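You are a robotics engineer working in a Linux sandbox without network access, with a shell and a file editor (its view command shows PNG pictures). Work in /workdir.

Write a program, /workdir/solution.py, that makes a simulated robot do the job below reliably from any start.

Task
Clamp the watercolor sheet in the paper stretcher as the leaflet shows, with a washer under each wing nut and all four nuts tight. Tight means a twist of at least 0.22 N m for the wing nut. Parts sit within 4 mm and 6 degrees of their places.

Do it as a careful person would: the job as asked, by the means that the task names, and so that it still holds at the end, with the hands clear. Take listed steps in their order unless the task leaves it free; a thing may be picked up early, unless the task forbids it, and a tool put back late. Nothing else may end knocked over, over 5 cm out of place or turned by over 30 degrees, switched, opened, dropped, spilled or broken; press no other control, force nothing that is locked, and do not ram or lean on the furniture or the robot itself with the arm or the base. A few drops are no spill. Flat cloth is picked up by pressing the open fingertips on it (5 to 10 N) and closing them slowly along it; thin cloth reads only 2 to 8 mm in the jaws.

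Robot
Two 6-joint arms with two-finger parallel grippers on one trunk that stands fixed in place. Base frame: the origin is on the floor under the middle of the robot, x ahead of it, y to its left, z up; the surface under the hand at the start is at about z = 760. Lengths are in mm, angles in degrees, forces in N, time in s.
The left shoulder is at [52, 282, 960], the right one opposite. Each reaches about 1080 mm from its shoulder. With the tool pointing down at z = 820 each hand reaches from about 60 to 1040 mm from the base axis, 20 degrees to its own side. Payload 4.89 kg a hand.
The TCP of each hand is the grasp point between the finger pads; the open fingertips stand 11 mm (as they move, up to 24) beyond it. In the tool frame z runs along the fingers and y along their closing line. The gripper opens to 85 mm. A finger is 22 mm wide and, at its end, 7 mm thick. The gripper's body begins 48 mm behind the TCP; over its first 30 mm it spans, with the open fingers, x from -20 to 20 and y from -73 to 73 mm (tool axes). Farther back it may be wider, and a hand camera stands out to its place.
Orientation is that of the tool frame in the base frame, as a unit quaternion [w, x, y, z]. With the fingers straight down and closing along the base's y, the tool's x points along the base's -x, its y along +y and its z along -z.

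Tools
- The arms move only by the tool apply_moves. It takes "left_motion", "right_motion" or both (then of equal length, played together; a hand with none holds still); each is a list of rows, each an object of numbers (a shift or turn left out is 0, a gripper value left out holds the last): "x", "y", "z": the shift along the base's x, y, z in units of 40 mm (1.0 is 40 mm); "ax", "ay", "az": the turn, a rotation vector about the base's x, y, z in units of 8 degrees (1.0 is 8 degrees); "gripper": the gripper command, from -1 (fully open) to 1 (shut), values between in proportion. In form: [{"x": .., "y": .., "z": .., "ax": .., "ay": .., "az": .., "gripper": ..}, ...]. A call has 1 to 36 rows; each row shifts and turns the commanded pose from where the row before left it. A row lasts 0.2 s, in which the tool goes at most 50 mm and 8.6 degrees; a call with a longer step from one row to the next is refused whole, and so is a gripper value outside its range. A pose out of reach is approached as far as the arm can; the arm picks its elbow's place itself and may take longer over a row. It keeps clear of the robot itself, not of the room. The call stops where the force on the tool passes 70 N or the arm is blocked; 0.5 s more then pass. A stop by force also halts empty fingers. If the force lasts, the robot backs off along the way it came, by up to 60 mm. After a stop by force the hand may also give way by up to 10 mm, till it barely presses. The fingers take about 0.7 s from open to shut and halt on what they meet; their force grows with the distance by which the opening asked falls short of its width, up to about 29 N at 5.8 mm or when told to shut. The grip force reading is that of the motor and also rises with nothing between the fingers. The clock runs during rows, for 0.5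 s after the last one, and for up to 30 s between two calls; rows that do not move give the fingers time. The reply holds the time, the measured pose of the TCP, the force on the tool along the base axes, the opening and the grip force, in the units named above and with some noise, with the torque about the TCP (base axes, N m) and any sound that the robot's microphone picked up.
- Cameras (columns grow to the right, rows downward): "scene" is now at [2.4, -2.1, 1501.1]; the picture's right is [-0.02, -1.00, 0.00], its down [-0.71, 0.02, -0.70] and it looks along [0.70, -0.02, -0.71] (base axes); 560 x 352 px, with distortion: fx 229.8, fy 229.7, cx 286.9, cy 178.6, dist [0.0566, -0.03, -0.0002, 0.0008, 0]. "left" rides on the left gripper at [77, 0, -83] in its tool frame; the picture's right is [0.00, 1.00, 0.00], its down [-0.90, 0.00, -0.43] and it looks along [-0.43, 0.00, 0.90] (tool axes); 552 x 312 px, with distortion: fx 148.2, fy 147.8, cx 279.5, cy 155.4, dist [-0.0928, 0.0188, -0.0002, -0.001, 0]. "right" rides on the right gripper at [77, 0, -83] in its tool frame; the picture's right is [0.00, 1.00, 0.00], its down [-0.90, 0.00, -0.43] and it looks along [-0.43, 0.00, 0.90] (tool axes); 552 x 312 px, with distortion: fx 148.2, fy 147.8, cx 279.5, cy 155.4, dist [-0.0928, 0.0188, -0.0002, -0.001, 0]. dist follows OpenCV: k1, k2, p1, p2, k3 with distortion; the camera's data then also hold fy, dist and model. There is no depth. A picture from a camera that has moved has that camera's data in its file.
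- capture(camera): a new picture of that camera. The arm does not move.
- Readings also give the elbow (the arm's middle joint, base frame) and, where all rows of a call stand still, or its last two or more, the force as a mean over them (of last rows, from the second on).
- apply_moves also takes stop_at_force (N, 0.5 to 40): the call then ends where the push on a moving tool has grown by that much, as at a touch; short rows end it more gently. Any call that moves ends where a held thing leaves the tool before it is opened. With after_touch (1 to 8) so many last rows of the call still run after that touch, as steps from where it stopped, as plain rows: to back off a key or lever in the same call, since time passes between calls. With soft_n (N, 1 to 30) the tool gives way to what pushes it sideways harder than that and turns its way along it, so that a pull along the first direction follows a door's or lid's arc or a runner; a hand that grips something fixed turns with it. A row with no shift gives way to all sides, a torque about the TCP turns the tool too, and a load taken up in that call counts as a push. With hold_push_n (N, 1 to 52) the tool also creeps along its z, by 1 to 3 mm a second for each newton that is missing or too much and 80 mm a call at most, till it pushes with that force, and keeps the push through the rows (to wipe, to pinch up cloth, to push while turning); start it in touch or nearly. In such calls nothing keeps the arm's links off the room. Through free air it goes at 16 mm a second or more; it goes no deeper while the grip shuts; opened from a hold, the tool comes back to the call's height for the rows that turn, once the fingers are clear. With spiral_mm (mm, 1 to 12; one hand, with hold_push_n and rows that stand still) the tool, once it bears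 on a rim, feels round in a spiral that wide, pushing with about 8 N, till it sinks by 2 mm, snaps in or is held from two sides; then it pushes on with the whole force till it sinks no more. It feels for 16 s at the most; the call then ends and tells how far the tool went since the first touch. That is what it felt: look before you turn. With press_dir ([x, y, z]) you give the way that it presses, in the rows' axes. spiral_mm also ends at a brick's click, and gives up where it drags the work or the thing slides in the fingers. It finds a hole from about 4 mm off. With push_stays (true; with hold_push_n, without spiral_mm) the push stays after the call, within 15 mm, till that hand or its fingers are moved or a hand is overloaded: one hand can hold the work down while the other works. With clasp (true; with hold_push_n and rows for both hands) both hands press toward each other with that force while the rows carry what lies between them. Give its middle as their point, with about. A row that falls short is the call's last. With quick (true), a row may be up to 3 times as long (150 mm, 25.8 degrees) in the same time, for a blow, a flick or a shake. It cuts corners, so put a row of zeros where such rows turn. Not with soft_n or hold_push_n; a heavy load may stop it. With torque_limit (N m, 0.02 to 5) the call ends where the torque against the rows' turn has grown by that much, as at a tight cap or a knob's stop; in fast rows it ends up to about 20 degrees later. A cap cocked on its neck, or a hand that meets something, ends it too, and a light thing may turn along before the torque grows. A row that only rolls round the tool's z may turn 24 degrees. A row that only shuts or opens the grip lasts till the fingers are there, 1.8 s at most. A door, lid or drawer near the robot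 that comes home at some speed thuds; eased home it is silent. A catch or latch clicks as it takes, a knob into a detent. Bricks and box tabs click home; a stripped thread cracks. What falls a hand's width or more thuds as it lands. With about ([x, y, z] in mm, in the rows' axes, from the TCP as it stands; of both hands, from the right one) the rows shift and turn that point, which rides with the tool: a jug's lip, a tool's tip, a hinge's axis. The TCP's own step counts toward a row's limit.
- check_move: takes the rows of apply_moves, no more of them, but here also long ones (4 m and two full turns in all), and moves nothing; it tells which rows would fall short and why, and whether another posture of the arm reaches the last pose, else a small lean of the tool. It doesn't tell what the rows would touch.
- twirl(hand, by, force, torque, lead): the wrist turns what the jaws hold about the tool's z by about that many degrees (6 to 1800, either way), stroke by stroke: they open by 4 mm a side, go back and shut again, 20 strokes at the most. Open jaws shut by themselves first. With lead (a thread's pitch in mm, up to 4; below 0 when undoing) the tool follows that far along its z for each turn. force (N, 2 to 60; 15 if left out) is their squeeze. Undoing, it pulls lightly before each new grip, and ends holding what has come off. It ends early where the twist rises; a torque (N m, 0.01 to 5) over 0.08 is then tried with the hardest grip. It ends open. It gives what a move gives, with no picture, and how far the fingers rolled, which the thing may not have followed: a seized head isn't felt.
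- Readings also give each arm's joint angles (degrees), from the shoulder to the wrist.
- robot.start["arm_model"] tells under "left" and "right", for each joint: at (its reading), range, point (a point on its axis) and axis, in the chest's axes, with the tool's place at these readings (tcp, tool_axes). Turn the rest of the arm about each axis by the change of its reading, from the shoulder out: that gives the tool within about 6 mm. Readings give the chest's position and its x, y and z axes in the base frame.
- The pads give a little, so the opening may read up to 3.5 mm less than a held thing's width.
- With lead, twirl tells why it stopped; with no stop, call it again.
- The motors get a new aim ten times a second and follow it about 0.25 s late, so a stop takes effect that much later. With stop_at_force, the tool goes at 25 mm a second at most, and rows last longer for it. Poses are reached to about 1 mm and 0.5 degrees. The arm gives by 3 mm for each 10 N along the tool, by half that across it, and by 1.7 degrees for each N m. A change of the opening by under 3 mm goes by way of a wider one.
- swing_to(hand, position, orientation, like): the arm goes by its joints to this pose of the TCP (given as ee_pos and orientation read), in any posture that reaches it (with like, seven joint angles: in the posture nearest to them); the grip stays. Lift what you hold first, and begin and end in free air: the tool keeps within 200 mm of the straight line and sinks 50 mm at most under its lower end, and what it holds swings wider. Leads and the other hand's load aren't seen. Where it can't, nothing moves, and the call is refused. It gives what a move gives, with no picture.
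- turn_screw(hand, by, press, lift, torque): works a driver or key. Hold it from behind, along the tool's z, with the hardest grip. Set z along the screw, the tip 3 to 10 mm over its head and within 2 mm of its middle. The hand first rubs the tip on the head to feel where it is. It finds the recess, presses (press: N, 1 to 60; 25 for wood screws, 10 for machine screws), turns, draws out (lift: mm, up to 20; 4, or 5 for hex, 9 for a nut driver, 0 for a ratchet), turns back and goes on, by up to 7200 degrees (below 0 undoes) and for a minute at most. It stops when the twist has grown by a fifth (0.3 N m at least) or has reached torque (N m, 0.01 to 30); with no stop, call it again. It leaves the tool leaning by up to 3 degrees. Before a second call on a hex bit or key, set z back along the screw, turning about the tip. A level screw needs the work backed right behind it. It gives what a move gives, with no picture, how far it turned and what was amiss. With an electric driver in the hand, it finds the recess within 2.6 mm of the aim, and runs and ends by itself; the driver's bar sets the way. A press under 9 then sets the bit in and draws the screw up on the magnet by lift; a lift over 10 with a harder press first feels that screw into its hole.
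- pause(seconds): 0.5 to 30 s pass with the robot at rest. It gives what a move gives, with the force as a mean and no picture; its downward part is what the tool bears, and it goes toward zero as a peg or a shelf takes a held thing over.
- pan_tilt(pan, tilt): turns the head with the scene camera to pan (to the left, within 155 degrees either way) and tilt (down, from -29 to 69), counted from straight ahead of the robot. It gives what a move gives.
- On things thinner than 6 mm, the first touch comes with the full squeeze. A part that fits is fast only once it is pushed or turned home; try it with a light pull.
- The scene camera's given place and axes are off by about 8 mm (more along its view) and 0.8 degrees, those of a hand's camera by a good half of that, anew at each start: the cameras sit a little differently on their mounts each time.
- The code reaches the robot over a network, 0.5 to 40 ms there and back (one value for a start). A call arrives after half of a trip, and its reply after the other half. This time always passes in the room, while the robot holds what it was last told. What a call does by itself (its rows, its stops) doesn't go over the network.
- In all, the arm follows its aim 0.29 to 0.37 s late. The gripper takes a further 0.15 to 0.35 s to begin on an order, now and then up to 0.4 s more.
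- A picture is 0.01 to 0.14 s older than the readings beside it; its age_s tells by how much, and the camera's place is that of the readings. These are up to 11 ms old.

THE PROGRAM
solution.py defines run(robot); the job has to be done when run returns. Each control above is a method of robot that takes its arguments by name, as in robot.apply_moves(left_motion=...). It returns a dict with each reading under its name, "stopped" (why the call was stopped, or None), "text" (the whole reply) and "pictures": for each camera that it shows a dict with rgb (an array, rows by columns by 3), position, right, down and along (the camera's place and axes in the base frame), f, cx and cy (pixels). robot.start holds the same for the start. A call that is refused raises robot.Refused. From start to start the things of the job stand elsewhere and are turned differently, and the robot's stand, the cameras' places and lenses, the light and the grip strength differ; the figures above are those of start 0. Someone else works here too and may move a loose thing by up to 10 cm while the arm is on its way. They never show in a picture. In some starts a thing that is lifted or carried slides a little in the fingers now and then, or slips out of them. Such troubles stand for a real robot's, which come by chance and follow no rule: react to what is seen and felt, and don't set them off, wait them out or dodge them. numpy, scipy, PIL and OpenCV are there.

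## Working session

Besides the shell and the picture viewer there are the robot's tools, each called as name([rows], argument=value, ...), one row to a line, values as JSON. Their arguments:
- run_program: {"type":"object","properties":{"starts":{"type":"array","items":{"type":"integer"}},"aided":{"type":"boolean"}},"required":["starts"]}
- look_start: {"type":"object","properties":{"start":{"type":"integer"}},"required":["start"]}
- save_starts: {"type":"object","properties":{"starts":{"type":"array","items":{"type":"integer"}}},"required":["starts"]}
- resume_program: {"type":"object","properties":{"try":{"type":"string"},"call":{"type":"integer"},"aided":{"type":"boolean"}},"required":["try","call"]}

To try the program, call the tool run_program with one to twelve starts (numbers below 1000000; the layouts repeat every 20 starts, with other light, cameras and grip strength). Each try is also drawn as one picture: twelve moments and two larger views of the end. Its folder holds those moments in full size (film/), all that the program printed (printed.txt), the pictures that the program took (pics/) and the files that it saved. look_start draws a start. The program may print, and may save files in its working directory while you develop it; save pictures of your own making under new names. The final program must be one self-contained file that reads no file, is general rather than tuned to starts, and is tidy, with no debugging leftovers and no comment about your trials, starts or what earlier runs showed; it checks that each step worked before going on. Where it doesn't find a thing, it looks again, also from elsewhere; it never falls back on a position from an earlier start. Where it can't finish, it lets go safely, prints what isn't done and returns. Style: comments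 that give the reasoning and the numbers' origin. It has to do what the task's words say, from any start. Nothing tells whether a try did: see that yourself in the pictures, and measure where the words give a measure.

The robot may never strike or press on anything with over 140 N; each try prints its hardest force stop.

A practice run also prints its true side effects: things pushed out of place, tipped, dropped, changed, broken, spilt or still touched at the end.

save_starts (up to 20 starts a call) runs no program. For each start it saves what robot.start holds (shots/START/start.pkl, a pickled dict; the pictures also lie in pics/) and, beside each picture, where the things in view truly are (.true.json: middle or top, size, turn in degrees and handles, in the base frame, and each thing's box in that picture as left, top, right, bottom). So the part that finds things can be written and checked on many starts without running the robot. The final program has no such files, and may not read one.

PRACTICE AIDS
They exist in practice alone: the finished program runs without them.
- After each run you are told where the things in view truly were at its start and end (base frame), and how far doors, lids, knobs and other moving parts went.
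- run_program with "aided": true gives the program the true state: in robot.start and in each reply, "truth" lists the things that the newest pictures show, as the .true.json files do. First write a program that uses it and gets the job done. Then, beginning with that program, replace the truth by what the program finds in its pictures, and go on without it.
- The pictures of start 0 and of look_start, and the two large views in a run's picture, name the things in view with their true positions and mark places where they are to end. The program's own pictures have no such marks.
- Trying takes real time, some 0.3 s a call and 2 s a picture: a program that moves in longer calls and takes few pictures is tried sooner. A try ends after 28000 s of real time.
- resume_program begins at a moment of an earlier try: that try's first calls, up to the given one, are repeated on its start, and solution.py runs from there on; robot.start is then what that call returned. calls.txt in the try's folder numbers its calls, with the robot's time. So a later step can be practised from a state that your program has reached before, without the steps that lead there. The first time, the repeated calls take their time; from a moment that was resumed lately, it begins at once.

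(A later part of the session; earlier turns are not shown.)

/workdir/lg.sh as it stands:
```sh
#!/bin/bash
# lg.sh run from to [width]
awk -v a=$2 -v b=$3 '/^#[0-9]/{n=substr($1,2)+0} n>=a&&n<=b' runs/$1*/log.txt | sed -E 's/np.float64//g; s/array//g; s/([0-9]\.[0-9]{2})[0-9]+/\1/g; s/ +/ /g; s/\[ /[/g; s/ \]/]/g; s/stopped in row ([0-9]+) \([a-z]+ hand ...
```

```bash
cd /workdir && cat src/e_place.py
```

```text
# ------------------------------------------------------------------------------------------
# The workplace: what is where
# ------------------------------------------------------------------------------------------
LEVELS = TABLE_Z + np.array([0.0, BOARD_HEIGHT, PEG_HEIGHT, SHEET_TOP, FRAME_TOP])

# Camera places (from the middle of the sheet's board), yaws and tilts.  They differ widely in yaw
# and tilt because the cameras are calibrated on them.
SURVEY = {"left": [((-70, 40, 240), 0, 0), ((-20, 30, 200), 80, 15), ((-20, 190, 200), -80, 0),
                   ((-90, 110, 150), 0, -25), ((-40, 0, 210), 0, 10)],
          "right": [((-70, -480, 250), 0, 10), ((-70, -740, 250), 0, 10), ((-30, -790, 210), 80, 15),
                    ((-30, -660, 210), -80, 0), ((-100, -760, 150), 0, -25)]}
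CLOTH_YS = {"left": (-220, 330), "right": (-950, -390)}
SEARCH_YS = {"left": (-100, 120), "right": (-320, -540, -760)}


def on_level(pose):
    """An upright part's pose, its height taken from the surface that it stands on."""
    level = LEVELS[np.abs(LEVELS - pose.p[2]).argmin()]
    return flat((*pose.p[:2], level if abs(level - pose.p[2]) < 3.5 else pose.p[2]), pose.yaw)


class Workplace:
    """Knows the table, the stretcher and the loose parts, and looks again when they are not where they were."""

    def __init__(self, robot):
        self.rig = Rig(robot)
        self.left, self.right = self.rig.left, self.rig.right
        self.origin = self.base = None
        self.measured_by = None         # the hand whose camera has seen the stretcher since it was last touched
        self.fitted = []                # (shape, pose in the stretcher's frame)
        self.fallen = {}
        self.seen = {shape: [] for shape in (SHEET, SHORT_BAR, LONG_BAR, WASHER, NUT)}

    def first_views(self):
        yield from (View(self.rig.robot.start["pictures"][name]) for name in ("scene", "left"))
        for y, tilt in ((350, 0), (500, -10), (150, -10)):
            yield self.left.look_from(vec(520, y, 1120), 0, tilt)

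    def survey(self):
        """Finds the sheet, which tells how the table is laid out, then calibrates and looks around."""
        sheets = (find_sheet([view], (400, 1050, -100, 750), TABLE_Z + REST_HEIGHT) for view in self.first_views())
        sheet = next((s for s in sheets if s is not None), None)
        if sheet is None:
            raise Unfinished("the sheet was not found")
        self.origin = origin = vec(sheet.p[0] - 36, sheet.p[1], TABLE_Z)
        views = {self.left: [], self.right: []}
        for stations in zip(SURVEY["left"], SURVEY["right"]):
            self.rig.move_both(*(eye(origin + place, yaw, tilt) for place, yaw, tilt in stations))
            for hand in views:
                views[hand].append(hand.look())
        for hand in views:
            area = (origin[0] - 170, origin[0] + 130, *(origin[1] + CLOTH_YS[hand.name]))
            hand.mount, _, error = calibrate(views[hand], area, TABLE_Z, False)
            print(hand.name, hand.mount, error)  #D
            hand.cast = np.median([v.cast for v in views[hand]], 0)
            for view in views[hand]:
                view.cast = hand.cast
                view.set_mount(hand.mount)
        self.base = flat(origin - (0, 300, 0), 90)
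        self.base = self.find_base(views[self.right][0]) or self.base
        self.seen[SHEET] = [sheet]
        self.seen[WASHER] = sorted(find_washers(views[self.left][:1], self.strip(-200, 200), TABLE_Z + PEG_HEIGHT)[:4],
                                   key=lambda p: p.p[1])
        for shape, pose in find_bars(views[self.right], self.strip(-1020, -150), TABLE_Z):
            self.seen[shape].append(pose)
        self.seen[NUT] = brass_spots(views[self.right], self.strip(-1020, -150), TABLE_Z)
        print("base", self.base.p, self.base.yaw, {s.name: [p.p.round() for p in v] for s, v in self.seen.items()})  #D

    def strip(self, y_from, y_to):
        """The table from its front edge to the leaflet."""
        return self.origin[0] - 220, self.origin[0] + 180, self.origin[1] + y_from, self.origin[1] + y_to

    def park(self, hand):
        rest = eye(self.origin + (-70, 200 if hand is self.left else -760, 230))
        if np.linalg.norm(hand.pose.p - rest.p) > 20:
            hand.travel(rest, FULL_OPENING)

    def use(self, hand):
        """Gets the other hand out of this one's way."""
        self.park(self.left if hand is self.right else self.right)
        return hand

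    def hand_for(self, place, target=None):
        """The hand on a part's side; on the stretcher, the other if only that can take it to its target."""
        y = place[1] - self.origin[1]
        hand, other = (self.left, self.right) if y > -160 else (self.right, self.left)
        if -480 < y < -120 and target is not None and not (hand.reaches(place) and hand.reaches(target)):
            hand = other if other.reaches(place) and other.reaches(target) else hand
        return self.use(hand)

    def cover(self, base):
        return [(shape, base * seat) for shape, seat in self.fitted]

    def refit_base(self, start, view, freedom, reaches):
        """The stretcher by its rim, or by the frame once the four bars hide most of that."""
        framed = sum(shape in (SHORT_BAR, LONG_BAR) for shape, _ in self.fitted) == 4
        hidden = [] if framed else self.cover(start)
        hidden += [(hand.load.shape, hand.pose * hand.load.held) for hand in (self.left, self.right) if hand.load]
        return fit(FRAME if framed else BASE, start, [view], freedom, reaches, hidden=hidden)

    def find_base(self, view):
        """Where it was, or else wherever wood shows: all over it, beside the sheet, or with the bars."""
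        def refined(start):
            return self.refit_base(self.refit_base(start, view, ON_LEVEL, (8, 6, 4)), view, ON_LEVEL, (4, 2, 1.5))

        poses = [self.refit_base(self.base, view, ON_LEVEL, (4, 2, 1.5)), refined(self.base)]
        if best_of(poses, 0.65) is None:
            for border in (np.inf, 12, 38):
                starts = patches([view], "wood", self.strip(-620, 20), TABLE_Z + SHEET_TOP, *BASE_SIZE[:2], 2, border)
                poses += [refined(facing(p.moved(-UP * SHEET_TOP), self.base.yaw)) for p in starts]
        print("  base fits", [(p.p[:2], round(p.yaw, 2), round(p.quality, 2)) for p in sorted(poses, key=lambda p: -p.quality)[:2]])  #D
        return best_of(poses, 0.45)

    def see_base(self, hand):
        """Measures the stretcher from above, its length across the picture.  Returns the view.

        The camera stands 40 mm short of the middle, so that the fingers hide none of the studs.
        """
        for short, height in ((40, 260), (40, 260), (70, 340), (20, 220)):
            yaw = facing(self.base * flat((0, 0, 0), 90), 45 * hand.side).yaw
            view = hand.look_from(self.base(UP * height) - short * toward(yaw), yaw)
            base = self.find_base(view)
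            if base is not None:
                stayed = apart(base.p, self.base.p) < 35 and abs(wrap(base.yaw - self.base.yaw)) < 25
                self.base = base
                if stayed:
                    self.measured_by = hand
                    return view
        raise Setback("the stretcher was not found")

    def know_base(self, hand):
        if self.measured_by is not hand:
            self.see_base(hand)

    def is_fitted(self, shape, pose):
        return any(s is shape and apart(where.p, pose.p) < 10 for s, where in self.cover(self.base))

    def spot(self, shape, view):
        """Rough poses of the parts of one kind near the middle of a view, with how likely each is."""
        y = view.camera.p[1] - self.origin[1]
        area = self.strip(y - 190, y + 190)
        if shape is SHEET:
            poses = [find_sheet([view], self.strip(y - 300, y + 300), TABLE_Z + REST_HEIGHT)]
            return [(p.quality, p) for p in poses if p is not None]
        if shape is NUT:
            return [(p.contrast, p) for p in brass_spots([view], area, TABLE_Z)]
        if shape is WASHER:
            return [(p.quality, p) for p in find_washers([view], area, TABLE_Z + PEG_HEIGHT)]
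        return [(p.quality + p.holes, p) for s, p in find_bars([view], self.strip(y - 260, y + 260), TABLE_Z) if s is shape]

    def expect(self, shape, pose, dropped=False):
        """Notes where to look first for a part.  One that fell may have bounced, so it is looked for from above."""
        if dropped:
            self.fallen[shape] = vec(*pose.p[:2], TABLE_Z)
        else:
            self.seen[shape].insert(0, pose)

    def guesses(self, shape):
        """Where a loose part may be: where one fell or was seen, then what new pictures of the table show."""
        if shape in self.fallen:
            place = self.fallen.pop(shape)
            view = self.hand_for(place).look_from(place + (-40, 0, 240), 0, 0, FULL_OPENING)
            near = [pose for _, pose in self.spot(shape, view) if not self.is_fitted(shape, pose)]
            yield from sorted(near, key=lambda pose: apart(pose.p, place))[:2]
        while self.seen[shape]:
            yield self.seen[shape].pop(0)
        hands = (self.left, self.right) if shape in (SHEET, WASHER) else (self.right, self.left)
        for x, yaw in ((-50, 0), (-10, 70)):
            for hand in hands:
                self.use(hand)
                found = []
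                for y in SEARCH_YS[hand.name]:
                    view = hand.look_from(self.origin + (x, y - yaw * hand.side, 240), yaw * hand.side, 10, FULL_OPENING)
                    found += self.spot(shape, view)
                tried = []
                for _, pose in sorted(found, key=lambda f: -f[0]):
                    if len(tried) < 5 and all(apart(pose.p, p) > 20 for p in tried) and not self.is_fitted(shape, pose):
                        tried.append(pose.p)
                        yield pose

    def locate(self, shape, target=None):
        """The hand to use and the exact pose of a loose part, from close pictures by that hand."""
        inspect = {SHEET: self.inspect_sheet, WASHER: self.inspect_washer, NUT: self.inspect_nut}
        for guess in self.guesses(shape):
            hand = self.use(self.left) if shape is SHEET else self.hand_for(guess.p, target)
            try:
                pose = inspect.get(shape, self.inspect_bar)(hand, shape, guess)
            except Setback:
                continue
            print("locate", shape.name, guess.p, "->", pose and (pose.p, round(pose.yaw, 1), round(lean(pose.R[:, 2]), 1)))  #D
            if pose is not None and not self.is_fitted(shape, pose):
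                self.expect(shape, pose)        # till it is in the hand
                return hand, pose
        raise Unfinished(f"no loose {shape.name} was found")

    def inspect_sheet(self, hand, shape, guess):
        views = [hand.look_from(guess.p + (-40, y, 200), 0, 10, FULL_OPENING) for y in (-40, 90)]
        return find_sheet(views, around(guess.p, 260), guess.p[2])

    def inspect_bar(self, hand, shape, guess):
        start = facing(flat(guess.p, guess.yaw), 0)
        aside = start.R[:, 1] * (-1 if start.R[0, 1] > 0 else 1)       # toward the robot, off the leaflet
        views = [hand.look_from(start((-55, 0, 140)) + 120 * aside, start.yaw, 0, 40),
                 hand.look_from(start((-55, 0, 170)), start.yaw)]
        pose = fit_bar(shape, start, views)
        level = fit(shape, flat(pose.p, pose.yaw), views, (5, 5, 5, 0, 0, 5))
        print("  bar", round(pose.quality, 2), round(pose.holes, 2), round(level.quality, 2), rotvec(start.R.T @ pose.R))  #D
        pose = level if level.quality > pose.quality - 0.04 else pose
        return pose if pose.quality > 0.4 and pose.holes > 0.25 else None

    def inspect_washer(self, hand, shape, guess):
        views = [hand.look_from(guess.p + (-20, y, 150), 0, 0, 32) for y in (-60, 0)]
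        near = [p for p in find_washers(views[1:], around(guess.p, 50), guess.p[2])]
        if not near:
            return None
        start = min(near, key=lambda p: apart(p.p, guess.p))
        ray = (start.p - views[1].camera.p) / (start.p - views[1].camera.p)[2]
        pose = best_of([fit(shape, start.moved(ray * (z - start.p[2])), views, (5, 5, 5, 0, 0, 0), (3, 2, 1.5))
                        for z in LEVELS], 0.5)
        print("  washer", pose and (pose.p, pose.quality))  #D
        return pose and fit(shape, on_level(pose), views, (3, 3, 0, 0, 0, 0), (2, 1.5))

    def inspect_nut(self, hand, shape, guess):
        views = [hand.look_from(guess.p + (-20, y, 150), 0, 0, 20) for y in (-90, 90, 0)]
        pose = find_nut(views, guess.p, TABLE_Z)
        print("  nut", pose and (pose.p, round(pose.quality, 2), lean(pose.R[:, 2])))  #D
        if pose is None or lean(pose.R[:, 2]) > 12:
            return pose
        return fit(shape, on_level(pose), views, (3, 3, 0, 0, 0, 5), (2, 1.5))
```

```bash
cd /workdir && sed -n 1,270p src/f_job.py
```

```text
# ------------------------------------------------------------------------------------------
# The job
# ------------------------------------------------------------------------------------------
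PINCH = 14.0                    # how far the fingertips reach over the sheet's edge
NUT_TIPS = HUB_HEIGHT + 1.5     # the fingertips' height on a nut: on its wings, clear of the hub
WING_WIDTH = 3.6
CLEAR_OF_WINGS = 52.0           # the wings span 34 mm, and the nut may stand a little off the tool's axis
LEAD_IN = 0.7                   # half of the 1.4 mm that a nut sinks when its hole finds the stud
SNUG = 0.16                     # N m: over the 0.08 that a free nut takes
TIGHT = 0.31                    # N m: over the 0.22 asked by three times the sensor's noise
TRIES = 7


def pinch_axes(pitch):
    """Tool axes for a level edge: fingers one above the other, pointing along x and down by pitch."""
    return turn((0, pitch, 0)) @ np.array([[0, 0, 1], [-1, 0, 0], [0, -1, 0]], float)


def from_above(tips, opening, tilt=0.0):
    """The tool in a part's frame, closing along the part's y with its fingertips at this point."""
    return Pose(tips, downward(0, tilt)) * Pose(-UP * fingertip(opening))


NUT_GRASP = from_above(UP * NUT_TIPS, WING_WIDTH)


class Load:
    """What a hand holds: its pose in the tool's frame, and the way back to where it was taken."""

    def __init__(self, shape, held, taken_at, width, opening):
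        self.shape, self.held, self.width, self.opening = shape, held, width, opening
        self.way = [taken_at]
        self.on_stud = False


class Job(Workplace):
    def persist(self, step, *arguments):
        """Tries a step again after a slip or a miss."""
        for attempt in range(TRIES):
            try:
                return step(*arguments, attempt)
            except Setback as setback:
                print("SETBACK", setback)  #D
                reason = setback
                self.let_go()
        raise Unfinished(reason)

    def let_go(self):
        """Puts what is still held back where it was taken, and raises the hands."""
        self.measured_by = None
        for hand in (self.left, self.right):
            try:
                if hand.holding and (not hand.load.on_stud or self.draw_off(hand)):
                    self.put_back(hand)
            except Setback:
                if hand.holding:
                    hand.shift(UP * (TABLE_Z - hand.pose.p[2]), step=4, stop_at_force=4)
            if hand.load:
                self.expect(hand.load.shape, hand.pose * hand.load.held, dropped=not hand.holding)
                self.release(hand)
            if hand.pose.p[2] < TRAVEL_Z - 3:
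                hand.shift(-25 * hand.pose.R[:, 2], step=8)
                hand.shift(UP * max(0.0, TRAVEL_Z - hand.pose.p[2]))

    def put_back(self, hand):
        taken_at, *way = hand.load.way
        if hand.load.shape is SHEET:        # it has to leave the studs the way it came
            for pose in way[::-1]:
                hand.go(pose, step=15)
        else:
            hand.travel(taken_at.moved(UP * 25))
        hand.move(taken_at, step=4, stop_at_force=5)

    def draw_off(self, hand):
        """Lifts the load off its stud, unless it is fast there and the stretcher would come along.

        A corner of the stretcher weighs 2.5 N or more, a bar under 0.7 N.
        """
        for rise in (4, 14):
            hand.shift(UP * rise, step=2)
            if hand.lift() < -1.8:
                hand.shift(-UP * (rise + 2), step=2, stop_at_force=5)
                return False
        hand.load.on_stud = False
        return True

    def release(self, hand):
        opening, hand.load = hand.load.opening, None
        hand.grip(opening)

    def take(self, hand, shape, pose, goal, width, opening, slack):
        """Grips a part with the tool at `goal`, after a last look at whether it is still there.

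        The fingers may land on something beside the part, up to `slack` short of the goal.
        """
        hand.travel(goal * Pose(-UP * 30), opening)
        again = fit(shape, pose, [hand.look()], (3, 3, 0.5, 0, 0, 3), (4, 2, 1.5))
        print("take", shape.name, again.p - pose.p, round(again.quality, 2))  #D
        if again.quality < 0.25 or apart(again.p, pose.p) > 3:
            raise Setback(f"the {shape.name} has been moved")
        hand.settle(goal * Pose(-UP * 14))
        if hand.move(goal, step=4, stop_at_force=5):
            hand.shift(UP * 1.0)
        elif shape is NUT:                  # it will be turned about the tool's axis
            hand.settle(goal)
        if np.linalg.norm(hand.pose.p - goal.p) > slack:
            raise Setback(f"the fingers do not get down beside the {shape.name}")
        hand.grip(0)
        if not 0.6 * width < hand.opening < width + 3:
            hand.grip(opening)
            raise Setback(f"the fingers did not get hold of the {shape.name}")
        # The pads centre the part between them and square it up; along them it stays as it lay.
        held = Pose((hand.pose.inverse() * pose).p * (1, 0, 1), goal.R.T @ pose.R)
        hand.load = Load(shape, held, hand.pose, width, opening)
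        self.seen[shape].pop(0)
        hand.go(hand.pose.moved(UP * 25), step=10)

    # ---------------------------------------------------------------------------- the sheet
    def lay_sheet(self, attempt):
        """The left hand pinches an edge; the right one's camera watches from above the stretcher."""
        hand, sheet = self.locate(SHEET)
        if apart(sheet.p, self.base.p) < 250:
            self.park(hand)
        self.see_base(self.right)
        if not self.sheet_is_on(sheet):
            # x runs from the pinched edge into the sheet, and across the stretcher from the left.
            across = flat((0, 0, 0), 90 * (abs(wrap(self.base.yaw, 180)) < 45))
            self.pinch_sheet(hand, facing(sheet * across, -45) * across.inverse(), across)
            self.hang_sheet(hand, across)
            self.park(hand)
            view = self.see_base(self.right)
            sheet = fit(SHEET, self.base * Pose(UP * BASE_SIZE[2]), [view], (5, 5, 5, 3, 3, 3), (6, 4, 2, 1.5))
            self.expect(SHEET, sheet)
            if sheet.quality < 0.4 or not self.sheet_is_on(sheet):
                raise Setback("the sheet does not lie flat on the stretcher")
        self.fitted.append((SHEET, Pose(UP * BASE_SIZE[2])))

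    def sheet_is_on(self, sheet):
        holes = (self.base.inverse() * facing(sheet, self.base.yaw))(np.c_[STUDS, np.zeros(4)])
        print("  holes", np.abs(holes[:, :2] - STUDS).max().round(1), holes[:, 2], round(sheet.quality, 2))  #D
        return np.abs(holes[:, :2] - STUDS).max() < 5 and holes[:, 2].max() < BASE_SIZE[2] + 12

    def pinch_sheet(self, hand, sheet, across):
        """Takes the edge that overhangs the rest.  The tool must point down by 36 degrees to clear the table."""
        half = np.abs(across.R[:, 0]) @ SHEET_SIZE / 2
        edge = flat((sheet * across)((PINCH / 2 - half, 0, 0.4)), (sheet * across).yaw)

        def pinching(pitch):
            return edge * Pose(R=pinch_axes(pitch)) * Pose(-UP * (fingertip(0) - PINCH / 2))

        grasp = pinching(36).moved(UP * 1.0)
        hand.travel(grasp.moved(-40 * grasp.R[:, 2] + 20 * UP), 14)
        again = fit(SHEET, sheet, [hand.look()], (3, 3, 1, 0, 0, 2), (6, 4, 2, 1.5))
        print("take sheet", again.p - sheet.p, round(again.quality, 2))  #D
        if again.quality < 0.3 or apart(again.p, sheet.p) > 4:
            raise Setback("the sheet has been moved")
        hand.settle(grasp.moved(-25 * grasp.R[:, 2]))
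        hand.move(grasp, stop_at_force=5)
        if np.linalg.norm(hand.pose.p - grasp.p) > 5:
            raise Setback("the lower finger does not get under the sheet")
        hand.grip(0)
        if hand.opening < 0.5:
            hand.grip(14)
            raise Setback("the fingers did not get hold of the sheet")
        # The sheet lies flat between the pads as soon as it is off its rest.
        held = pinching(0).inverse() * edge * Pose((half - PINCH / 2, 0, -0.4))
        hand.load = Load(SHEET, held * across.inverse(), hand.pose, SHEET_SIZE[2], 16)
        self.seen[SHEET].pop(0)
        for pitch, height, step in ((30, 30, 8), (15, 90, 20)):
            hand.load.way.append(pinching(pitch).moved(UP * height))
            hand.go(hand.load.way[-1], step=step)

    def hang_sheet(self, hand, across):
        """Hooks the far holes over their studs, then lowers the near ones over theirs."""
        load, base = hand.load, facing(self.base * across, -90)
        half, stud = np.abs(across.R[:, 0]) @ SHEET_SIZE / 2, np.abs(across.R[:2, 0]) @ STUDS[0]
        held, pinch = load.held * across, Pose((PINCH / 2 - half, 0, 0))
        self.measured_by = None

        def measured(expected, freedom):
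            """The pads fix the sheet's plane, but it may have turned or slid between them."""
            view = self.right.look()
            starts = [expected * pinch * flat((0, 0, 0), yaw) * pinch.inverse() for yaw in (0, -8, 8)]
            pose = best_of([fit(SHEET, p * across.inverse(), [view], freedom, (10, 6, 4, 2, 1.5), p.R)
                            for p in starts], 0.0)
            print("  sheet", round(pose.quality, 2), round(pose.holes, 2), base.inverse()(pose.p), rotvec(base.R.T @ pose.R @ across.R))  #D
            if pose.quality < 0.3:
                raise Setback("the sheet is not where the hand should have it")
            return pose * across

        def carrying(height):
            """The tool with the sheet's far end down by 16 degrees, its far holes this high over the studs."""
            return base * Pose((stud, 0, STUD_TOP + height), turn((0, 16, 0))) * Pose((-stud, 0, 0)) * held.inverse()

        def lying(pitch, back):
            """The sheet with its far edge on the base, drawn back so that the near holes meet their studs."""
            return base * Pose((half - back, 0, BASE_SIZE[2] - 1), turn((0, pitch, 0))) * Pose((-half, 0, 0))

        def prying(pitch, back):
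            """The tool for that pose of the sheet, at 34 degrees so that its body clears the table."""
            return lying(pitch, back) * pinch * Pose(R=turn((0, 34 - pitch, 0))) * pinch.inverse() * held.inverse()

        load.way.append(carrying(18))
        hand.go(carrying(18), step=25)
        for attempt in range(4):
            for height in (8, 4):
                held = hand.pose.inverse() * measured(hand.pose * held, (6, 6, 1.5, 0.5, 0.7, 4))
                hand.settle(carrying(height), held((stud, 0, 0)))
            hooked = carrying(BASE_SIZE[2] - STUD_TOP + 2.5)
            hand.move(hooked, step=5, stop_at_force=3)
            far_holes = base.inverse()(measured(hand.pose * held, (6, 6, 5, 1, 4, 4))((stud, 0, 0)))
            print("  far holes", far_holes, hand.pose.p[2] - hooked.p[2])  #D
            if far_holes[2] < BASE_SIZE[2] + 14 and hand.pose.p[2] < hooked.p[2] + 10:
                break
            hand.go(carrying(12), step=8)
        else:
            raise Setback("the sheet's far holes do not go over their studs")

        over = np.degrees(np.arcsin((STUD_TOP - BASE_SIZE[2] + 5) / (half + stud)))
        low = np.degrees(np.arcsin(15 / (2 * half - PINCH)))     # room for the lower finger
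        load.way += [hooked, prying(16, 0)]
        hand.go(prying(16, 0), prying(over, 2.5), step=4)
        for along, beside in ((0, 0), (0, 0), (-2, 0), (2, 0), (0, 1.5), (0, -1.5)):
            near_holes = base.inverse()(measured(lying(over, 2.5), (4, 4, 1.5, 0.5, 1, 2))((-stud, 0, 0)))
            beside += (hand.pose.p - prying(over, 2.5).p) @ base.R[:, 1] - near_holes[1]
            aside = base.R @ (along, beside, 0)
            hand.settle(prying(over, 2.5).moved(aside), held(pinch.p))
            down = prying(low, 3).moved(aside)
            hand.move(prying((over + low) / 2, 3).moved(aside), down, step=2, stop_at_force=5)
            print("  near holes", near_holes, aside, hand.pose.p[2] - down.p[2])  #D
            if hand.pose.p[2] < down.p[2] + 6:
                self.release(hand)
                hand.shift(-25 * base.R[:, 0], step=8)
                return
            hand.go(prying(over, 2.5).moved(aside), step=4)
        raise Setback("the sheet's near holes do not go over their studs")

    # ------------------------------------------------------------- bars, washers and nuts
    def grasp_for(self, hand, pose, seat, tips, width):
        """The tool's pose on a part: upright, or leaning as little as it takes to reach both places."""
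        def spare(grasp):
            return min(hand.spare((where * grasp).moved(UP * 55)) for where in (pose, self.base * seat))

        grasps = [from_above(tips, width, tilt) for tilt in (0, -10, 10, -20, 20)]
        return pose * max(grasps, key=lambda grasp: min(spare(grasp), MARGIN))

    def in_hand(self, hand, view):
        """A bar's pose in the fingers is plain to see; they hide too much of a nut."""
        load = hand.load
        if load.shape.holes:
            starts = [hand.pose * load.held * Pose((x, 0, 0), turn((0, pitch, 0)))
                      for x, pitch in ((0, 0), (0, -8), (0, 8), (-10, 0), (10, 0))]
            poses = [fit(load.shape, p, [view], (10, 1, 1, 0, 5, 0.5), (6, 4, 2, 1.5), p.R) for p in starts]
            pose = max(poses, key=lambda p: p.quality + 0.2 * p.holes + 0.03 * (p is poses[0]))
            if pose.quality < 0.4:
                raise Setback(f"the {load.shape.name} does not sit well in the fingers")
            now = hand.pose.inverse() * pose
            print("  held", round(pose.quality, 2), now.p - load.held.p, rotvec(now.R @ load.held.R.T))  #D
            load.held = now

    def to_stud(self, hand, seat, mouth, depth):
        """Carries the load over its stud or studs and lowers it till it touches; short of `depth`, it feels round.

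        `seat` is its place in the stretcher's frame and `mouth` the height of its hole's lower end.
        Returns the tool's height with that end level with the studs' tips.
        """
        load = hand.load
```

```bash
cd /workdir && sed -n 271,529p src/f_job.py
```

```text
        def goal(height):
            return (self.base * seat).moved(UP * (STUD_TOP - mouth - seat.p[2] + height)) * load.held.inverse()

        for _ in range(2):
            self.know_base(hand)
            self.measured_by = None
            hand.travel(goal(30))
            view = hand.look()
            self.in_hand(hand, view)
            base = self.refit_base(self.base, view, (3, 3, 0, 0, 0, 1), (4, 2, 1.5))
            print("  hover base", round(base.quality, 2), (base.p - self.base.p)[:2], round(base.yaw - self.base.yaw, 2))  #D
            if base.quality > 0.3 and apart(base.p, self.base.p) < 2.5:     # nobody has moved it
                self.base = flat((base.p + self.base.p) / 2, self.base.yaw)
                break
        hand.go(goal(8), stop_at_force=6)
        hand.settle(goal(3), load.held.p)
        off = hand.pose(load.held.p) - goal(3)(load.held.p)  #D
        load.on_stud, tips = True, goal(0).p[2]
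        hand.shift(UP * (tips - 6 - hand.pose.p[2]), step=1.2, stop_at_force=4)
        print("DEPTH", load.shape.name, round(tips - hand.pose.p[2], 2), "off", off[:2])  #D
        if tips - hand.pose.p[2] < depth:
            hand.play([row()] * 3, hold_push_n=5, spiral_mm=4, press_dir=[0, 0, -1])
            print("SPIRAL", round(tips - hand.pose.p[2], 2), (hand.pose(load.held.p) - goal(3)(load.held.p))[:2])  #D
        return tips

    def slide_on(self, hand, seat, mouth, nudges):
        """Puts a bar or a washer over its studs, and lets go only once it is well down them.

        Before each push downward it is eased up and moved by the next of `nudges` (stretcher's axes).
        """
        for _ in range(3):
            tips = self.to_stud(hand, seat, mouth, 3.0)
            seated = tips - (STUD_TOP - mouth - seat.p[2])
            for nudge in nudges if tips - hand.pose.p[2] > 3 else ():
                hand.shift(self.base.R @ nudge + UP * min(1.5, tips - 3.5 - hand.pose.p[2]), step=1.2)
                hand.shift(UP * (seated - 1 - hand.pose.p[2]), step=3, stop_at_force=4)
                print("SEATED", round(hand.pose.p[2] - seated, 2), hand.reading("force"))  #D
                if hand.pose.p[2] < seated + 2:
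                    break
            # A bar that rests on a shoulder is 3.5 mm too high or more; a washer drops the last bit.
            if hand.pose.p[2] < seated + (7 if hand.load.shape is WASHER else 2.8) or not self.draw_off(hand):
                return self.release(hand)
        raise Setback(f"the {hand.load.shape.name} does not go down its stud")

    def is_in_place(self, hand, shape, seat):
        """Whether a look from above shows a part on this seat: its outline, and its colour over what lay there."""
        view = self.see_base(hand)
        pose = fit(shape, self.base * seat, [view], (2, 2, 0, 0, 0, 1), (3, 2, 1.5))
        if shape is WASHER:
            covers = sample(view.colour("mahogany"), view.project(pose(disc(7.5, WASHER_HEIGHT)))[None]).mean() < 0.15
        else:
            covers = contrast(shape, pose, [view]) > 0.2
        print("CHECK", shape.name, round(pose.quality, 2), (self.base * seat).inverse()(pose.p), covers)  #D
        return covers and pose.quality > 0.35 and apart(pose.p, self.base(seat.p)) < 3

    def put_on(self, shape, seat, attempt):
        """A bar or a washer.  One that got onto its studs in a failed try stays there."""
        target = self.base(seat.p)
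        if not (attempt and self.is_in_place(self.hand_for(target), shape, seat)):
            hand, pose = self.locate(shape, target if shape is WASHER else None)
            self.know_base(hand)
            if shape is WASHER:     # the tips reach just past its underside; a new try takes it another way round
                pose, aim = flat(pose.p, (0, 60, -60)[attempt % 3]), flat(seat.p, -self.base.yaw)
                self.take(hand, shape, pose, self.grasp_for(hand, pose, aim, -UP * 1.0, 20), 20, 32, 4.5)
                self.slide_on(hand, aim, 0.0, [vec(), vec(1, 1), vec(-2, -2)])
            else:                   # the camera stays on the near side of the hand or beside it, off the leaflet
                aim = self.base.inverse() * facing(self.base * seat, np.clip(pose.yaw, -20, 20))
                tips = vec((0, -18, 8)[attempt % 3], 0, -3.0)       # its near end has to stay in the picture
                self.take(hand, shape, pose, self.grasp_for(hand, pose, aim, tips, BAR_WIDTH), BAR_WIDTH, 39, 6.5)
                # The laps only pass each other with every bar outward in the play of its holes.
                out, along = unit(seat.p * (1, 1, 0)), seat.R[:, 0]
                self.slide_on(hand, aim, shape.lap_zs[0], [2 * out, out + 1.5 * along, out - 3 * along, 3 * along - out])
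            if not self.is_in_place(hand, shape, seat):
                self.expect(shape, self.base * seat, dropped=True)
                raise Setback(f"the {shape.name} is not in its place")
        self.fitted.append((shape, seat))

    def set_down(self, hand, nut):
        """Stands a nut on the middle of the sheet, where either hand can take it squarely."""
        self.know_base(hand)
        spot, axis = self.base(UP * SHEET_TOP), nut.R[:, 2]
        if lean(axis) < 50:
            nut = facing(nut, 0)
            self.take(hand, NUT, nut, nut * NUT_GRASP, WING_WIDTH, 18, 3.5)
            R = downward()
        else:
            # Held across the wings' tips, it comes upright as the tool tilts by 75 degrees.
            along = self.base.R[:, int(abs(self.base.R[1, 1]) > 0.7)]
            room = (STUD_Y if abs(self.base.R[1, 1]) > 0.7 else STUD_X) - BAR_WIDTH / 2
            along = along * -hand.side * np.sign(along[1])
            spot = spot + along * (room - 35)
            bearing = hand.bearing(nut.p)
            yaw = bearing + np.clip(wrap(heading(-axis) - bearing), -168, 168)
            grasp = Pose(nut(UP * 19), downward(yaw, -10))
            grasp.p[2] = nut(UP * 5)[2] - 7.0 + 2.5
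            self.take(hand, NUT, nut, grasp * Pose(-UP * fingertip(33)), 33, 46, 3.5)
            R = downward(heading(-along), 65)
        part = Pose(R=R) * hand.load.held
        goal = Pose(spot - vec(*part.p[:2], part(NUT.corners)[:, 2].min()), R)
        hand.travel(Pose(goal.p + UP * 60, downward(tool_yaw(goal))))
        hand.go(goal.moved(UP * 40))
        hand.settle(goal.moved(UP * 8))
        hand.shift(-UP * 10, step=1.2, stop_at_force=3)
        print("STAND", hand.pose.p - goal.p)  #D
        self.release(hand)
        hand.shift(-30 * R[:, 2] + 10 * UP, step=8)
        self.expect(NUT, flat(spot))

    def start_nut(self, hand, seat):
        """Turns the held nut onto its thread, and keeps hold till a light pull shows it fast."""
        bearing = hand.bearing(self.base(seat.p))
        for _ in range(4):
            tips = self.to_stud(hand, flat(seat.p, bearing + 100 - self.base.yaw), 0.0, LEAD_IN)
            hand.play(roll_rows(-250), hold_push_n=4, torque_limit=0.15)
            print("  fore", round(tips - hand.pose.p[2], 2), hand.reading("force"))  #D
            if not self.draw_off(hand):
                hand.load = None
                return
        raise Setback("the wing nut does not take the thread")

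    def grip_wings(self, hand):
        """Shuts on a nut's wings.  The pads turn a free nut into line, unless its wings stand right across."""
        for _ in range(3):
            hand.grip(0)
            if 2 < hand.opening < 7:
                return
            lost = hand.opening <= 2
            hand.grip(CLEAR_OF_WINGS)
            if lost:
                break
            hand.play(roll_rows(-70 * np.sign(hand.wound(hand.pose) - hand.bearing(hand.pose.p))))
        raise Setback("the fingers lost the wing nut")

    def wind_back(self, hand):
        """Lets go, turns back by half a turn, where the wings stand as before, and grips them again."""
        upright = rotvec(downward(tool_yaw(hand.pose)) @ hand.pose.R.T)
        hand.play([grip_row(CLEAR_OF_WINGS), row(spin=upright)] + roll_rows(180))
        self.grip_wings(hand)

    def pull_tight(self, hand):
        """Turns the held nut on in small steps till it is tight.  False if it runs free instead.

        On its washer the twist grows by 0.01 N m a degree, and at 0.5 N m the whole stretcher turns.
        """
        twists = [0.0]
        while len(twists) < 7 or (max(twists[-3:]) > 0.1 and len(twists) < 25):
            if hand.roll_left < 0:
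                self.wind_back(hand)
            hand.play(roll_rows(-3, 1.5))
            twists.append(hand.reading("ft_torque")[2])
            if hand.opening > 2 and (min(twists[-2:]) > TIGHT or twists[-1] > TIGHT + 0.1):
                print("TWIST", np.array(twists), hand.opening, hand.pose.p)  #D
                return True
        print("TWIST free", np.array(twists), hand.opening, hand.pose.p)  #D
        return False

    def tighten(self, hand):
        """Runs the held nut down its thread in half turns, which end up to 20 degrees after it is snug."""
        for _ in range(20):
            if hand.roll_left < 45:
                self.wind_back(hand)
            if hand.play(roll_rows(-hand.roll_left, 15), hold_push_n=4, torque_limit=SNUG) and self.pull_tight(hand):
                return
        raise Setback("the wing nut does not get tight")

    def hand_at(self, place):
        """The hand for a stud's nut: the right one, on whose side the nuts lie, if it reaches."""
        return self.use(self.right if self.right.reaches(place) else self.left)

    def nut_on(self, hand, seat):
        """The pose of the nut on a stud, or None."""
        self.see_base(hand)
        nut = self.inspect_nut(hand, NUT, self.base * seat)
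        if nut is None or apart(nut.p, self.base(seat.p)) > 4 or lean(nut.R[:, 2]) > 12:
            return None
        return flat((*self.base(seat.p)[:2], np.clip(nut.p[2], TABLE_Z + NUT_SEAT, TABLE_Z + STUD_TOP)), nut.yaw)

    def go_to_nut(self, hand, nut):
        """Grips a nut on its stud with room in the wrist for tightening."""
        goal = facing(nut, hand.bearing(nut.p)) * NUT_GRASP
        hand.travel(goal.moved(UP * 22), 24)
        hand.settle(goal.moved(UP * 12))
        hand.move(goal, step=4, stop_at_force=5)
        if hand.pose.p[2] > goal.p[2] + 4:
            raise Setback("the fingers do not get down beside the wing nut")
        self.measured_by = None
        self.grip_wings(hand)

    def retighten(self, hand, nut):
        self.go_to_nut(hand, nut)
        if not self.pull_tight(hand):
            self.tighten(hand)

    def fit_nut(self, seat, attempt):
        """One that got onto its thread in a failed try is only tightened."""
        target = self.base(seat.p)
        nut = self.nut_on(self.hand_at(target), seat) if attempt else None
        if nut is not None:
            hand = self.hand_at(target)
            self.retighten(hand, nut)
        else:
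            for _ in range(4):
                hand, nut = self.locate(NUT, target)
                if lean(nut.R[:, 2]) <= 12 and hand.reaches(target):
                    break
                self.set_down(hand, nut)
            else:
                raise Setback("the wing nut cannot be taken squarely")
            self.know_base(hand)
            nut = facing(nut, 0)
            self.take(hand, NUT, nut, nut * NUT_GRASP, WING_WIDTH, 18, 3.5)
            self.start_nut(hand, seat)
            self.tighten(hand)
        nut = hand.pose * NUT_GRASP.inverse()
        hand.grip(30)
        self.see_base(hand)
        print("NUT", self.base.inverse()(nut.p) - seat.p)  #D
        self.fitted.append((NUT, flat(seat.p, nut.yaw - self.base.yaw)))

    def check_nut(self, seat, attempt):
        """Tightening one nut may ease its neighbours, so each is tried once more."""
        hand = self.hand_at(self.base(seat.p))
        self.know_base(hand)
        nut = self.nut_on(hand, seat) if attempt else self.base * seat
        if nut is None:
            raise Setback("the wing nut is not seen on its stud")
        self.retighten(hand, nut)
        hand.grip(30)

    def steps(self):
        """The leaflet's steps.  Nuts go on crosswise, which clamps the sheet evenly."""
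        yield "the sheet", self.lay_sheet, ()
        for side in (1, -1):
            yield "a short bar", self.put_on, (SHORT_BAR, flat((side * STUD_X, 0, SHEET_TOP + 7), 90))
        for side in (1, -1):
            yield "a long bar", self.put_on, (LONG_BAR, flat((0, side * STUD_Y, SHEET_TOP + 7)))
        for stud in STUDS:
            yield "a washer", self.put_on, (WASHER, flat((*stud, FRAME_TOP)))
        for stud in STUDS:
            yield "a wing nut", self.fit_nut, (flat((*stud, NUT_SEAT)),)
        for shape, seat in list(self.fitted):
            if shape is NUT:
                yield "the check of a wing nut", self.check_nut, (seat,)


def run(robot):
    job, doing = Job(robot), "the survey"
    try:
        job.survey()
        for doing, step, arguments in job.steps():
            print("==", doing)  #D
            job.persist(step, *arguments)
        print("Done: the sheet is clamped and all four wing nuts are tight.")
    except (Unfinished, Setback) as reason:
        print(f"Not done: {doing} and what follows ({reason}).")
        job.let_go()
    if job.origin is not None:
        for hand in (job.left, job.right):
            job.park(hand)
```

```bash
cd /workdir && for r in runs/019_*; do echo "== $r"; grep -n -B1 "SETBACK" $r/log.txt | grep -v '^--' | awk '/SETBACK/{print "   ", prev, $0; next}{split($1,a,"-"); prev=a[2]}' | cut -c1-150; tail -2 $r/log.txt | cut -c1-60; done
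```

```text
== runs/019_start101
    #433 558:SETBACK the fingers lost the wing nut
#708 t1186 r n1 [681.  -41.1 867.3] yaw 88.5 lean 0.5 F [ 0.
#709 t1189 r n12 [ 727.6 -404.3  907.2] yaw 0.1 lean 0.4 F [
== runs/019_start102
    #187 261:SETBACK the long bar does not go down its stud
#871 t1426 r n1 [622.3  22.8 867.4] yaw 87.0 lean 0.3 F [ 0.
#872 t1429 r n11 [ 685.8 -358.6  909.9] yaw 0.3 lean 0.2 F [
== runs/019_start103
    #540 702:SETBACK the right hand was stopped: stopped in row 25 (right hand): the held thing left the tool; the commanded pose is now the measured 
#664 t1157 r n1 [621.4 -46.9 867.1] yaw 80.2 lean 0.1 F [ 0.
#665 t1160 r n11 [ 685.8 -430.1  906.6] yaw -0.1 lean 0.1 F 
== runs/019_start104
    #127 178:SETBACK the short bar does not go down its stud
    #623 809:SETBACK the right hand was stopped: stopped in row 12 (right hand): the held thing left the tool; the commanded pose is now the measured 
    #715 915:SETBACK the fingers lost the wing nut
#922 t1454 r n1 [573.2 -42.8 868.5] yaw 80.9 lean 0.1 F [-0.
#923 t1457 r n11 [ 631.9 -431.8  906.9] yaw -0.1 lean 0.1 F 
== runs/019_start105
    #412 540:SETBACK the fingers lost the wing nut
#704 t1220 r n1 [635.1  -3.4 867.1] yaw 85.5 lean 0.3 F [ 0.
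#705 t1223 r n11 [ 686.9 -360.2  908.4] yaw -0.5 lean 0.1 F 
== runs/019_start106
     230:SETBACK the stretcher was not found
    take 406:SETBACK the wing nut has been moved
    #363 487:SETBACK the fingers lost the wing nut
#824 t1333 r n1 [643.  -43.1 867.7] yaw 76.5 lean 0.3 F [0.5
#825 t1336 r n10 [ 739.7 -403.4  906.5] yaw 0.2 lean 0.3 F [
== runs/019_start108
    #289 391:SETBACK the fingers did not get hold of the washer
    #388 511:SETBACK the fingers lost the wing nut
    #428 555:SETBACK the fingers lost the wing nut
#768 t1240 r n1 [740.6  44.  868.3] yaw 79.9 lean 0.4 F [ 0.
#769 t1243 r n13 [ 688.7 -513.3  907.6] yaw -0.0 lean 0.3 F 
== runs/019_start112
#665 t1135 r n1 [695.4 -41.  868. ] yaw 76.7 lean 0.3 F [-0.
#666 t1137 r n10 [ 731.7 -415.3  907. ] yaw 0.2 lean 0.3 F [
== runs/019_start113
#719 t1199 r n1 [685.9 -87.6 866.3] yaw 76.6 lean 0.1 F [0.3
#720 t1201 r n10 [ 732.6 -462.3  908.5] yaw -0.0 lean 0.3 F 
== runs/019_start115
#579 t1067 r n1 [477.  112.4 867.4] yaw 100.0 lean 0.3 F [-0
#580 t1070 r n13 [ 585.5 -453.1  905.7] yaw 0.0 lean 0.4 F [
== runs/019_start116
    #111 152:SETBACK the fingers did not get hold of the short bar
    CHECK 380:SETBACK the washer is not in its place
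    #516 667:SETBACK the fingers did not get hold of the wing nut
    #544 701:SETBACK the fingers did not get hold of the wing nut
    #570 733:SETBACK the fingers did not get hold of the wing nut
#811 t1334 r n1 [618.4 -81.6 869.4] yaw 80.0 lean 0.0 F [-1.
#812 t1337 r n11 [ 690.  -465.9  906.6] yaw -0.1 lean 0.4 F 
== runs/019_start117
    #111 150:SETBACK the fingers did not get hold of the short bar
    #126 171:SETBACK the fingers do not get down beside the short bar
    #438 576:SETBACK the right hand was stopped: stopped in row 10 (right hand): the held thing left the tool; the commanded pose is now the measured 
    #570 729:SETBACK the right hand was stopped: stopped in row 8 (right hand): the held thing left the tool; the commanded pose is now the measured o
    #635 804:SETBACK the fingers lost the wing nut
    #696 876:SETBACK the right hand was stopped: stopped in row 3 (right hand): the force on the tool changed by as much as was asked; the commanded p
    #733 920:SETBACK the right hand was stopped: stopped in row 3 (right hand): the force on the tool changed by as much as was asked; the commanded p
#898 t1444 r n1 [628.8 -42.5 868.9] yaw 84.3 lean 0.2 F [ 0.
#899 t1447 r n11 [ 687.1 -408.5  904.3] yaw -0.2 lean 0.1 F 
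```

```bash
cd /workdir && ./lg.sh 019_start106 150 172 200; echo; ./lg.sh 019_start108 278 292 200
```

```text
#150 t214 r n3 [747. 70.2 831.5] yaw -78.0 lean 0.0 F [-0.5 0.3 -0.5] T [-0.02 0. -0.03] w 25.9 {saf6} 
#151 t217 r n8 [747.4 70.2 823.3] yaw -78.0 lean 0.2 F [0.6 -2.4 0.7] T [-0.02 -0.06 -0.07] w 25.9 {saf4} 
DEPTH long bar 5.56 off [0.45 0.57]
#152 t218 r n3 [748.8 70.8 824.7] yaw -77.9 lean 0.3 F [-3.5 -1.1 0.3] T [-0.02 0.05 -0.3] w 25.9 
#153 t220 r n6 [748.6 70.9 809.2] yaw -77.7 lean 0.2 F [-1.1 0.2 2.2] T [-0.11 -0.05 -0.05] w 25.9 {saf4} 
SEATED -0.46 [-1.1 0.2 2.2]
#154 t221 r n1 [748.3 71. 808.1] yaw -77.7 lean 0.2 F [0.3 0.4 0.1] T [0.03 0.02 -0.04] w 39.6 
#155 t222 r n2 [749.7 70.7 868.] yaw -77.7 lean 0.1 F [0.4 -0.4 0.2] T [-0.01 -0.02 -0.03] w 39.6 
#156 t225 r n12 [724.2 66.3 936.5] yaw 12.1 lean 0.3 F [-0.7 0.2 -0.3] T [0. 0.02 -0.02] w 39.6 
#157 look right
 base fits [(([859.16, 96.06]), -167.54, 0.74), (([833.31, 60.08]), 102.5, 0.61)]
#158 t231 r n12 [816. 28.9 939.2] yaw -77.5 lean 0.2 F [-0.2 0.4 -0.5] T [0.01 -0.01 0.01] w 39.6 
#159 look right
 base fits [(([687.46, 58.04]), 102.16, 0.65), (([687.46, 58.04]), 102.16, 0.65)]
#160 t236 r n12 [694.3 61. 1018.1] yaw 12.2 lean 0.4 F [-0.3 -0.7 -0.2] T [-0.01 0. -0.01] w 39.6 
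#161 look right
 base fits [(([858.34, 97.93]), -167.55, 0.82), (([859.91, 90.81]), -167.57, 0.8)]
#162 t241 r n12 [831.2 18.4 899.] yaw -77.5 lean 0.2 F [0.5 0.6 -0.5] T [-0.01 -0.03 -0.03] w 39.6 
#163 look right
 base fits [(([686.88, 57.09]), 102.25, 0.71), (([840.21, 118.53]), -167.5, 0.69)]
SETBACK the stretcher was not found
#164 t245 r n12 [723.2 67. 938.2] yaw 12.3 lean 0.4 F [0. 0.1 1.2] T [0.03 0. -0.01] w 39.6 
#165 look right
 base fits [(([686.47, 58.05]), 102.18, 0.65), (([689.3 , 58.51]), 102.18, 0.43)]
CHECK long bar 0.65 [0.34 -2.56 0.] True
== a washer
#166 t248 r n11 [739. -405.1 906.7] yaw 0.1 lean 0.1 F [-0.5 -0.8 0.5] T [0.02 0. -0.03] w 85.1 
#167 t251 l n9 [700.9 201.4 841.9] yaw 0.1 lean 0.3 F [-0.5 0.9 -0.3] T [0.01 0.02 -0.01] w 31.9 
#168 look left
#169 t252 l n1 [700.4 200.4 868.4] yaw 0.1 lean 0.3 F [0.4 0.5 0.2] T [0.06 -0.03 -0.01] w 31.9 
#170 t253 l n3 [698.8 260.9 841.4] yaw -0.0 lean 0.2 F [0. -0.3 -1.2] T [0. -0.02 -0.03] w 31.9 
#171 look left
 washer (([643.24, 260.06, 777.08]), 0.89)
locate washer [643.49 260.42 775.] -> (([643.41, 260.09, 775.]), 0.0, 0.0)
#172 t254 l n1 [699.2 260.5 868.9] yaw -0.0 lean 0.1 F [-0.7 0.1 0.7] T [0.04 0. 0.02] w 31.9 

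#278 t388 l n3 [651.3 341.3 842.2] yaw -0.2 lean 0.4 F [0.2 -0.8 0.] T [0. 0. 0.01] w 31.6 
#279 look left
 washer (([593.29, 340.28, 777.99]), 0.91)
locate washer [593.48 340.34 775.] -> (([593.08, 339.88, 780.8]), 0.0, 0.0)
#280 t390 l n1 [652.1 342.2 867.9] yaw -0.2 lean 0.4 F [0. 0. -0.3] T [0.02 -0.01 0.02] w 31.6 
#281 t391 l n3 [591.7 340.6 833.3] yaw -0.1 lean 0.3 F [-0.3 0. 0.4] T [0.03 -0.05 0.02] w 31.6 
#282 look left
take washer [-1.21 0.42 -0.12] 0.58
#283 t392 l n3 [592.4 340.2 818.8] yaw -0.2 lean 0.3 F [-0.1 0.7 -1.] T [0.01 0. 0.01] w 31.6 {saf6} 
#284 t393 l n3 [593.2 339.1 818.1] yaw -0.2 lean 0.2 F [0.7 0. 0.2] T [0. 0.02 -0.01] w 31.6 {saf6} 
#285 t395 l n3 [594.3 340.1 819.3] yaw -0.2 lean 0.3 F [-0.2 0.2 0.4] T [0.03 -0.02 -0.01] w 31.6 {saf6} 
#286 t396 l n3 [593.3 339.3 817.1] yaw -0.2 lean 0.3 F [-0.1 1.2 -0.3] T [-0.02 0.01 0.] w 31.6 {saf6} 
#287 t397 l n4 [593.2 340.3 804.1] yaw 0.3 lean 0.3 F [-0.4 -0.7 0.8] T [0. 0.01 0.03] w 31.6 {saf5} 
#288 t399 l n1 [593.3 340.3 805.6] yaw 0.3 lean 0.5 F [0.1 -0.7 2.4] T [0.02 -0.01 0.01] w 0.0 
#289 t400 l n1 [593.1 340.2 804.8] yaw 0.3 lean 0.2 F [-0.8 0.4 0.] T [-0.02 0. 0.01] w 31.8 
SETBACK the fingers did not get hold of the washer
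#290 t401 l n4 [592.1 339.5 827.6] yaw 0.3 lean 0.2 F [0.5 0. 0.1] T [0.02 -0.01 0.01] w 31.8 
#291 t402 l n1 [594.1 341.6 867.3] yaw 0.3 lean 0.1 F [0.3 0.1 0.3] T [-0.01 0.03 0.02] w 31.8 
#292 t404 l n4 [683.2 451. 902.7] yaw -0.2 lean 0.3 F [0. 0. 0.4] T [0.02 0.04 0.03] w 84.4 
```

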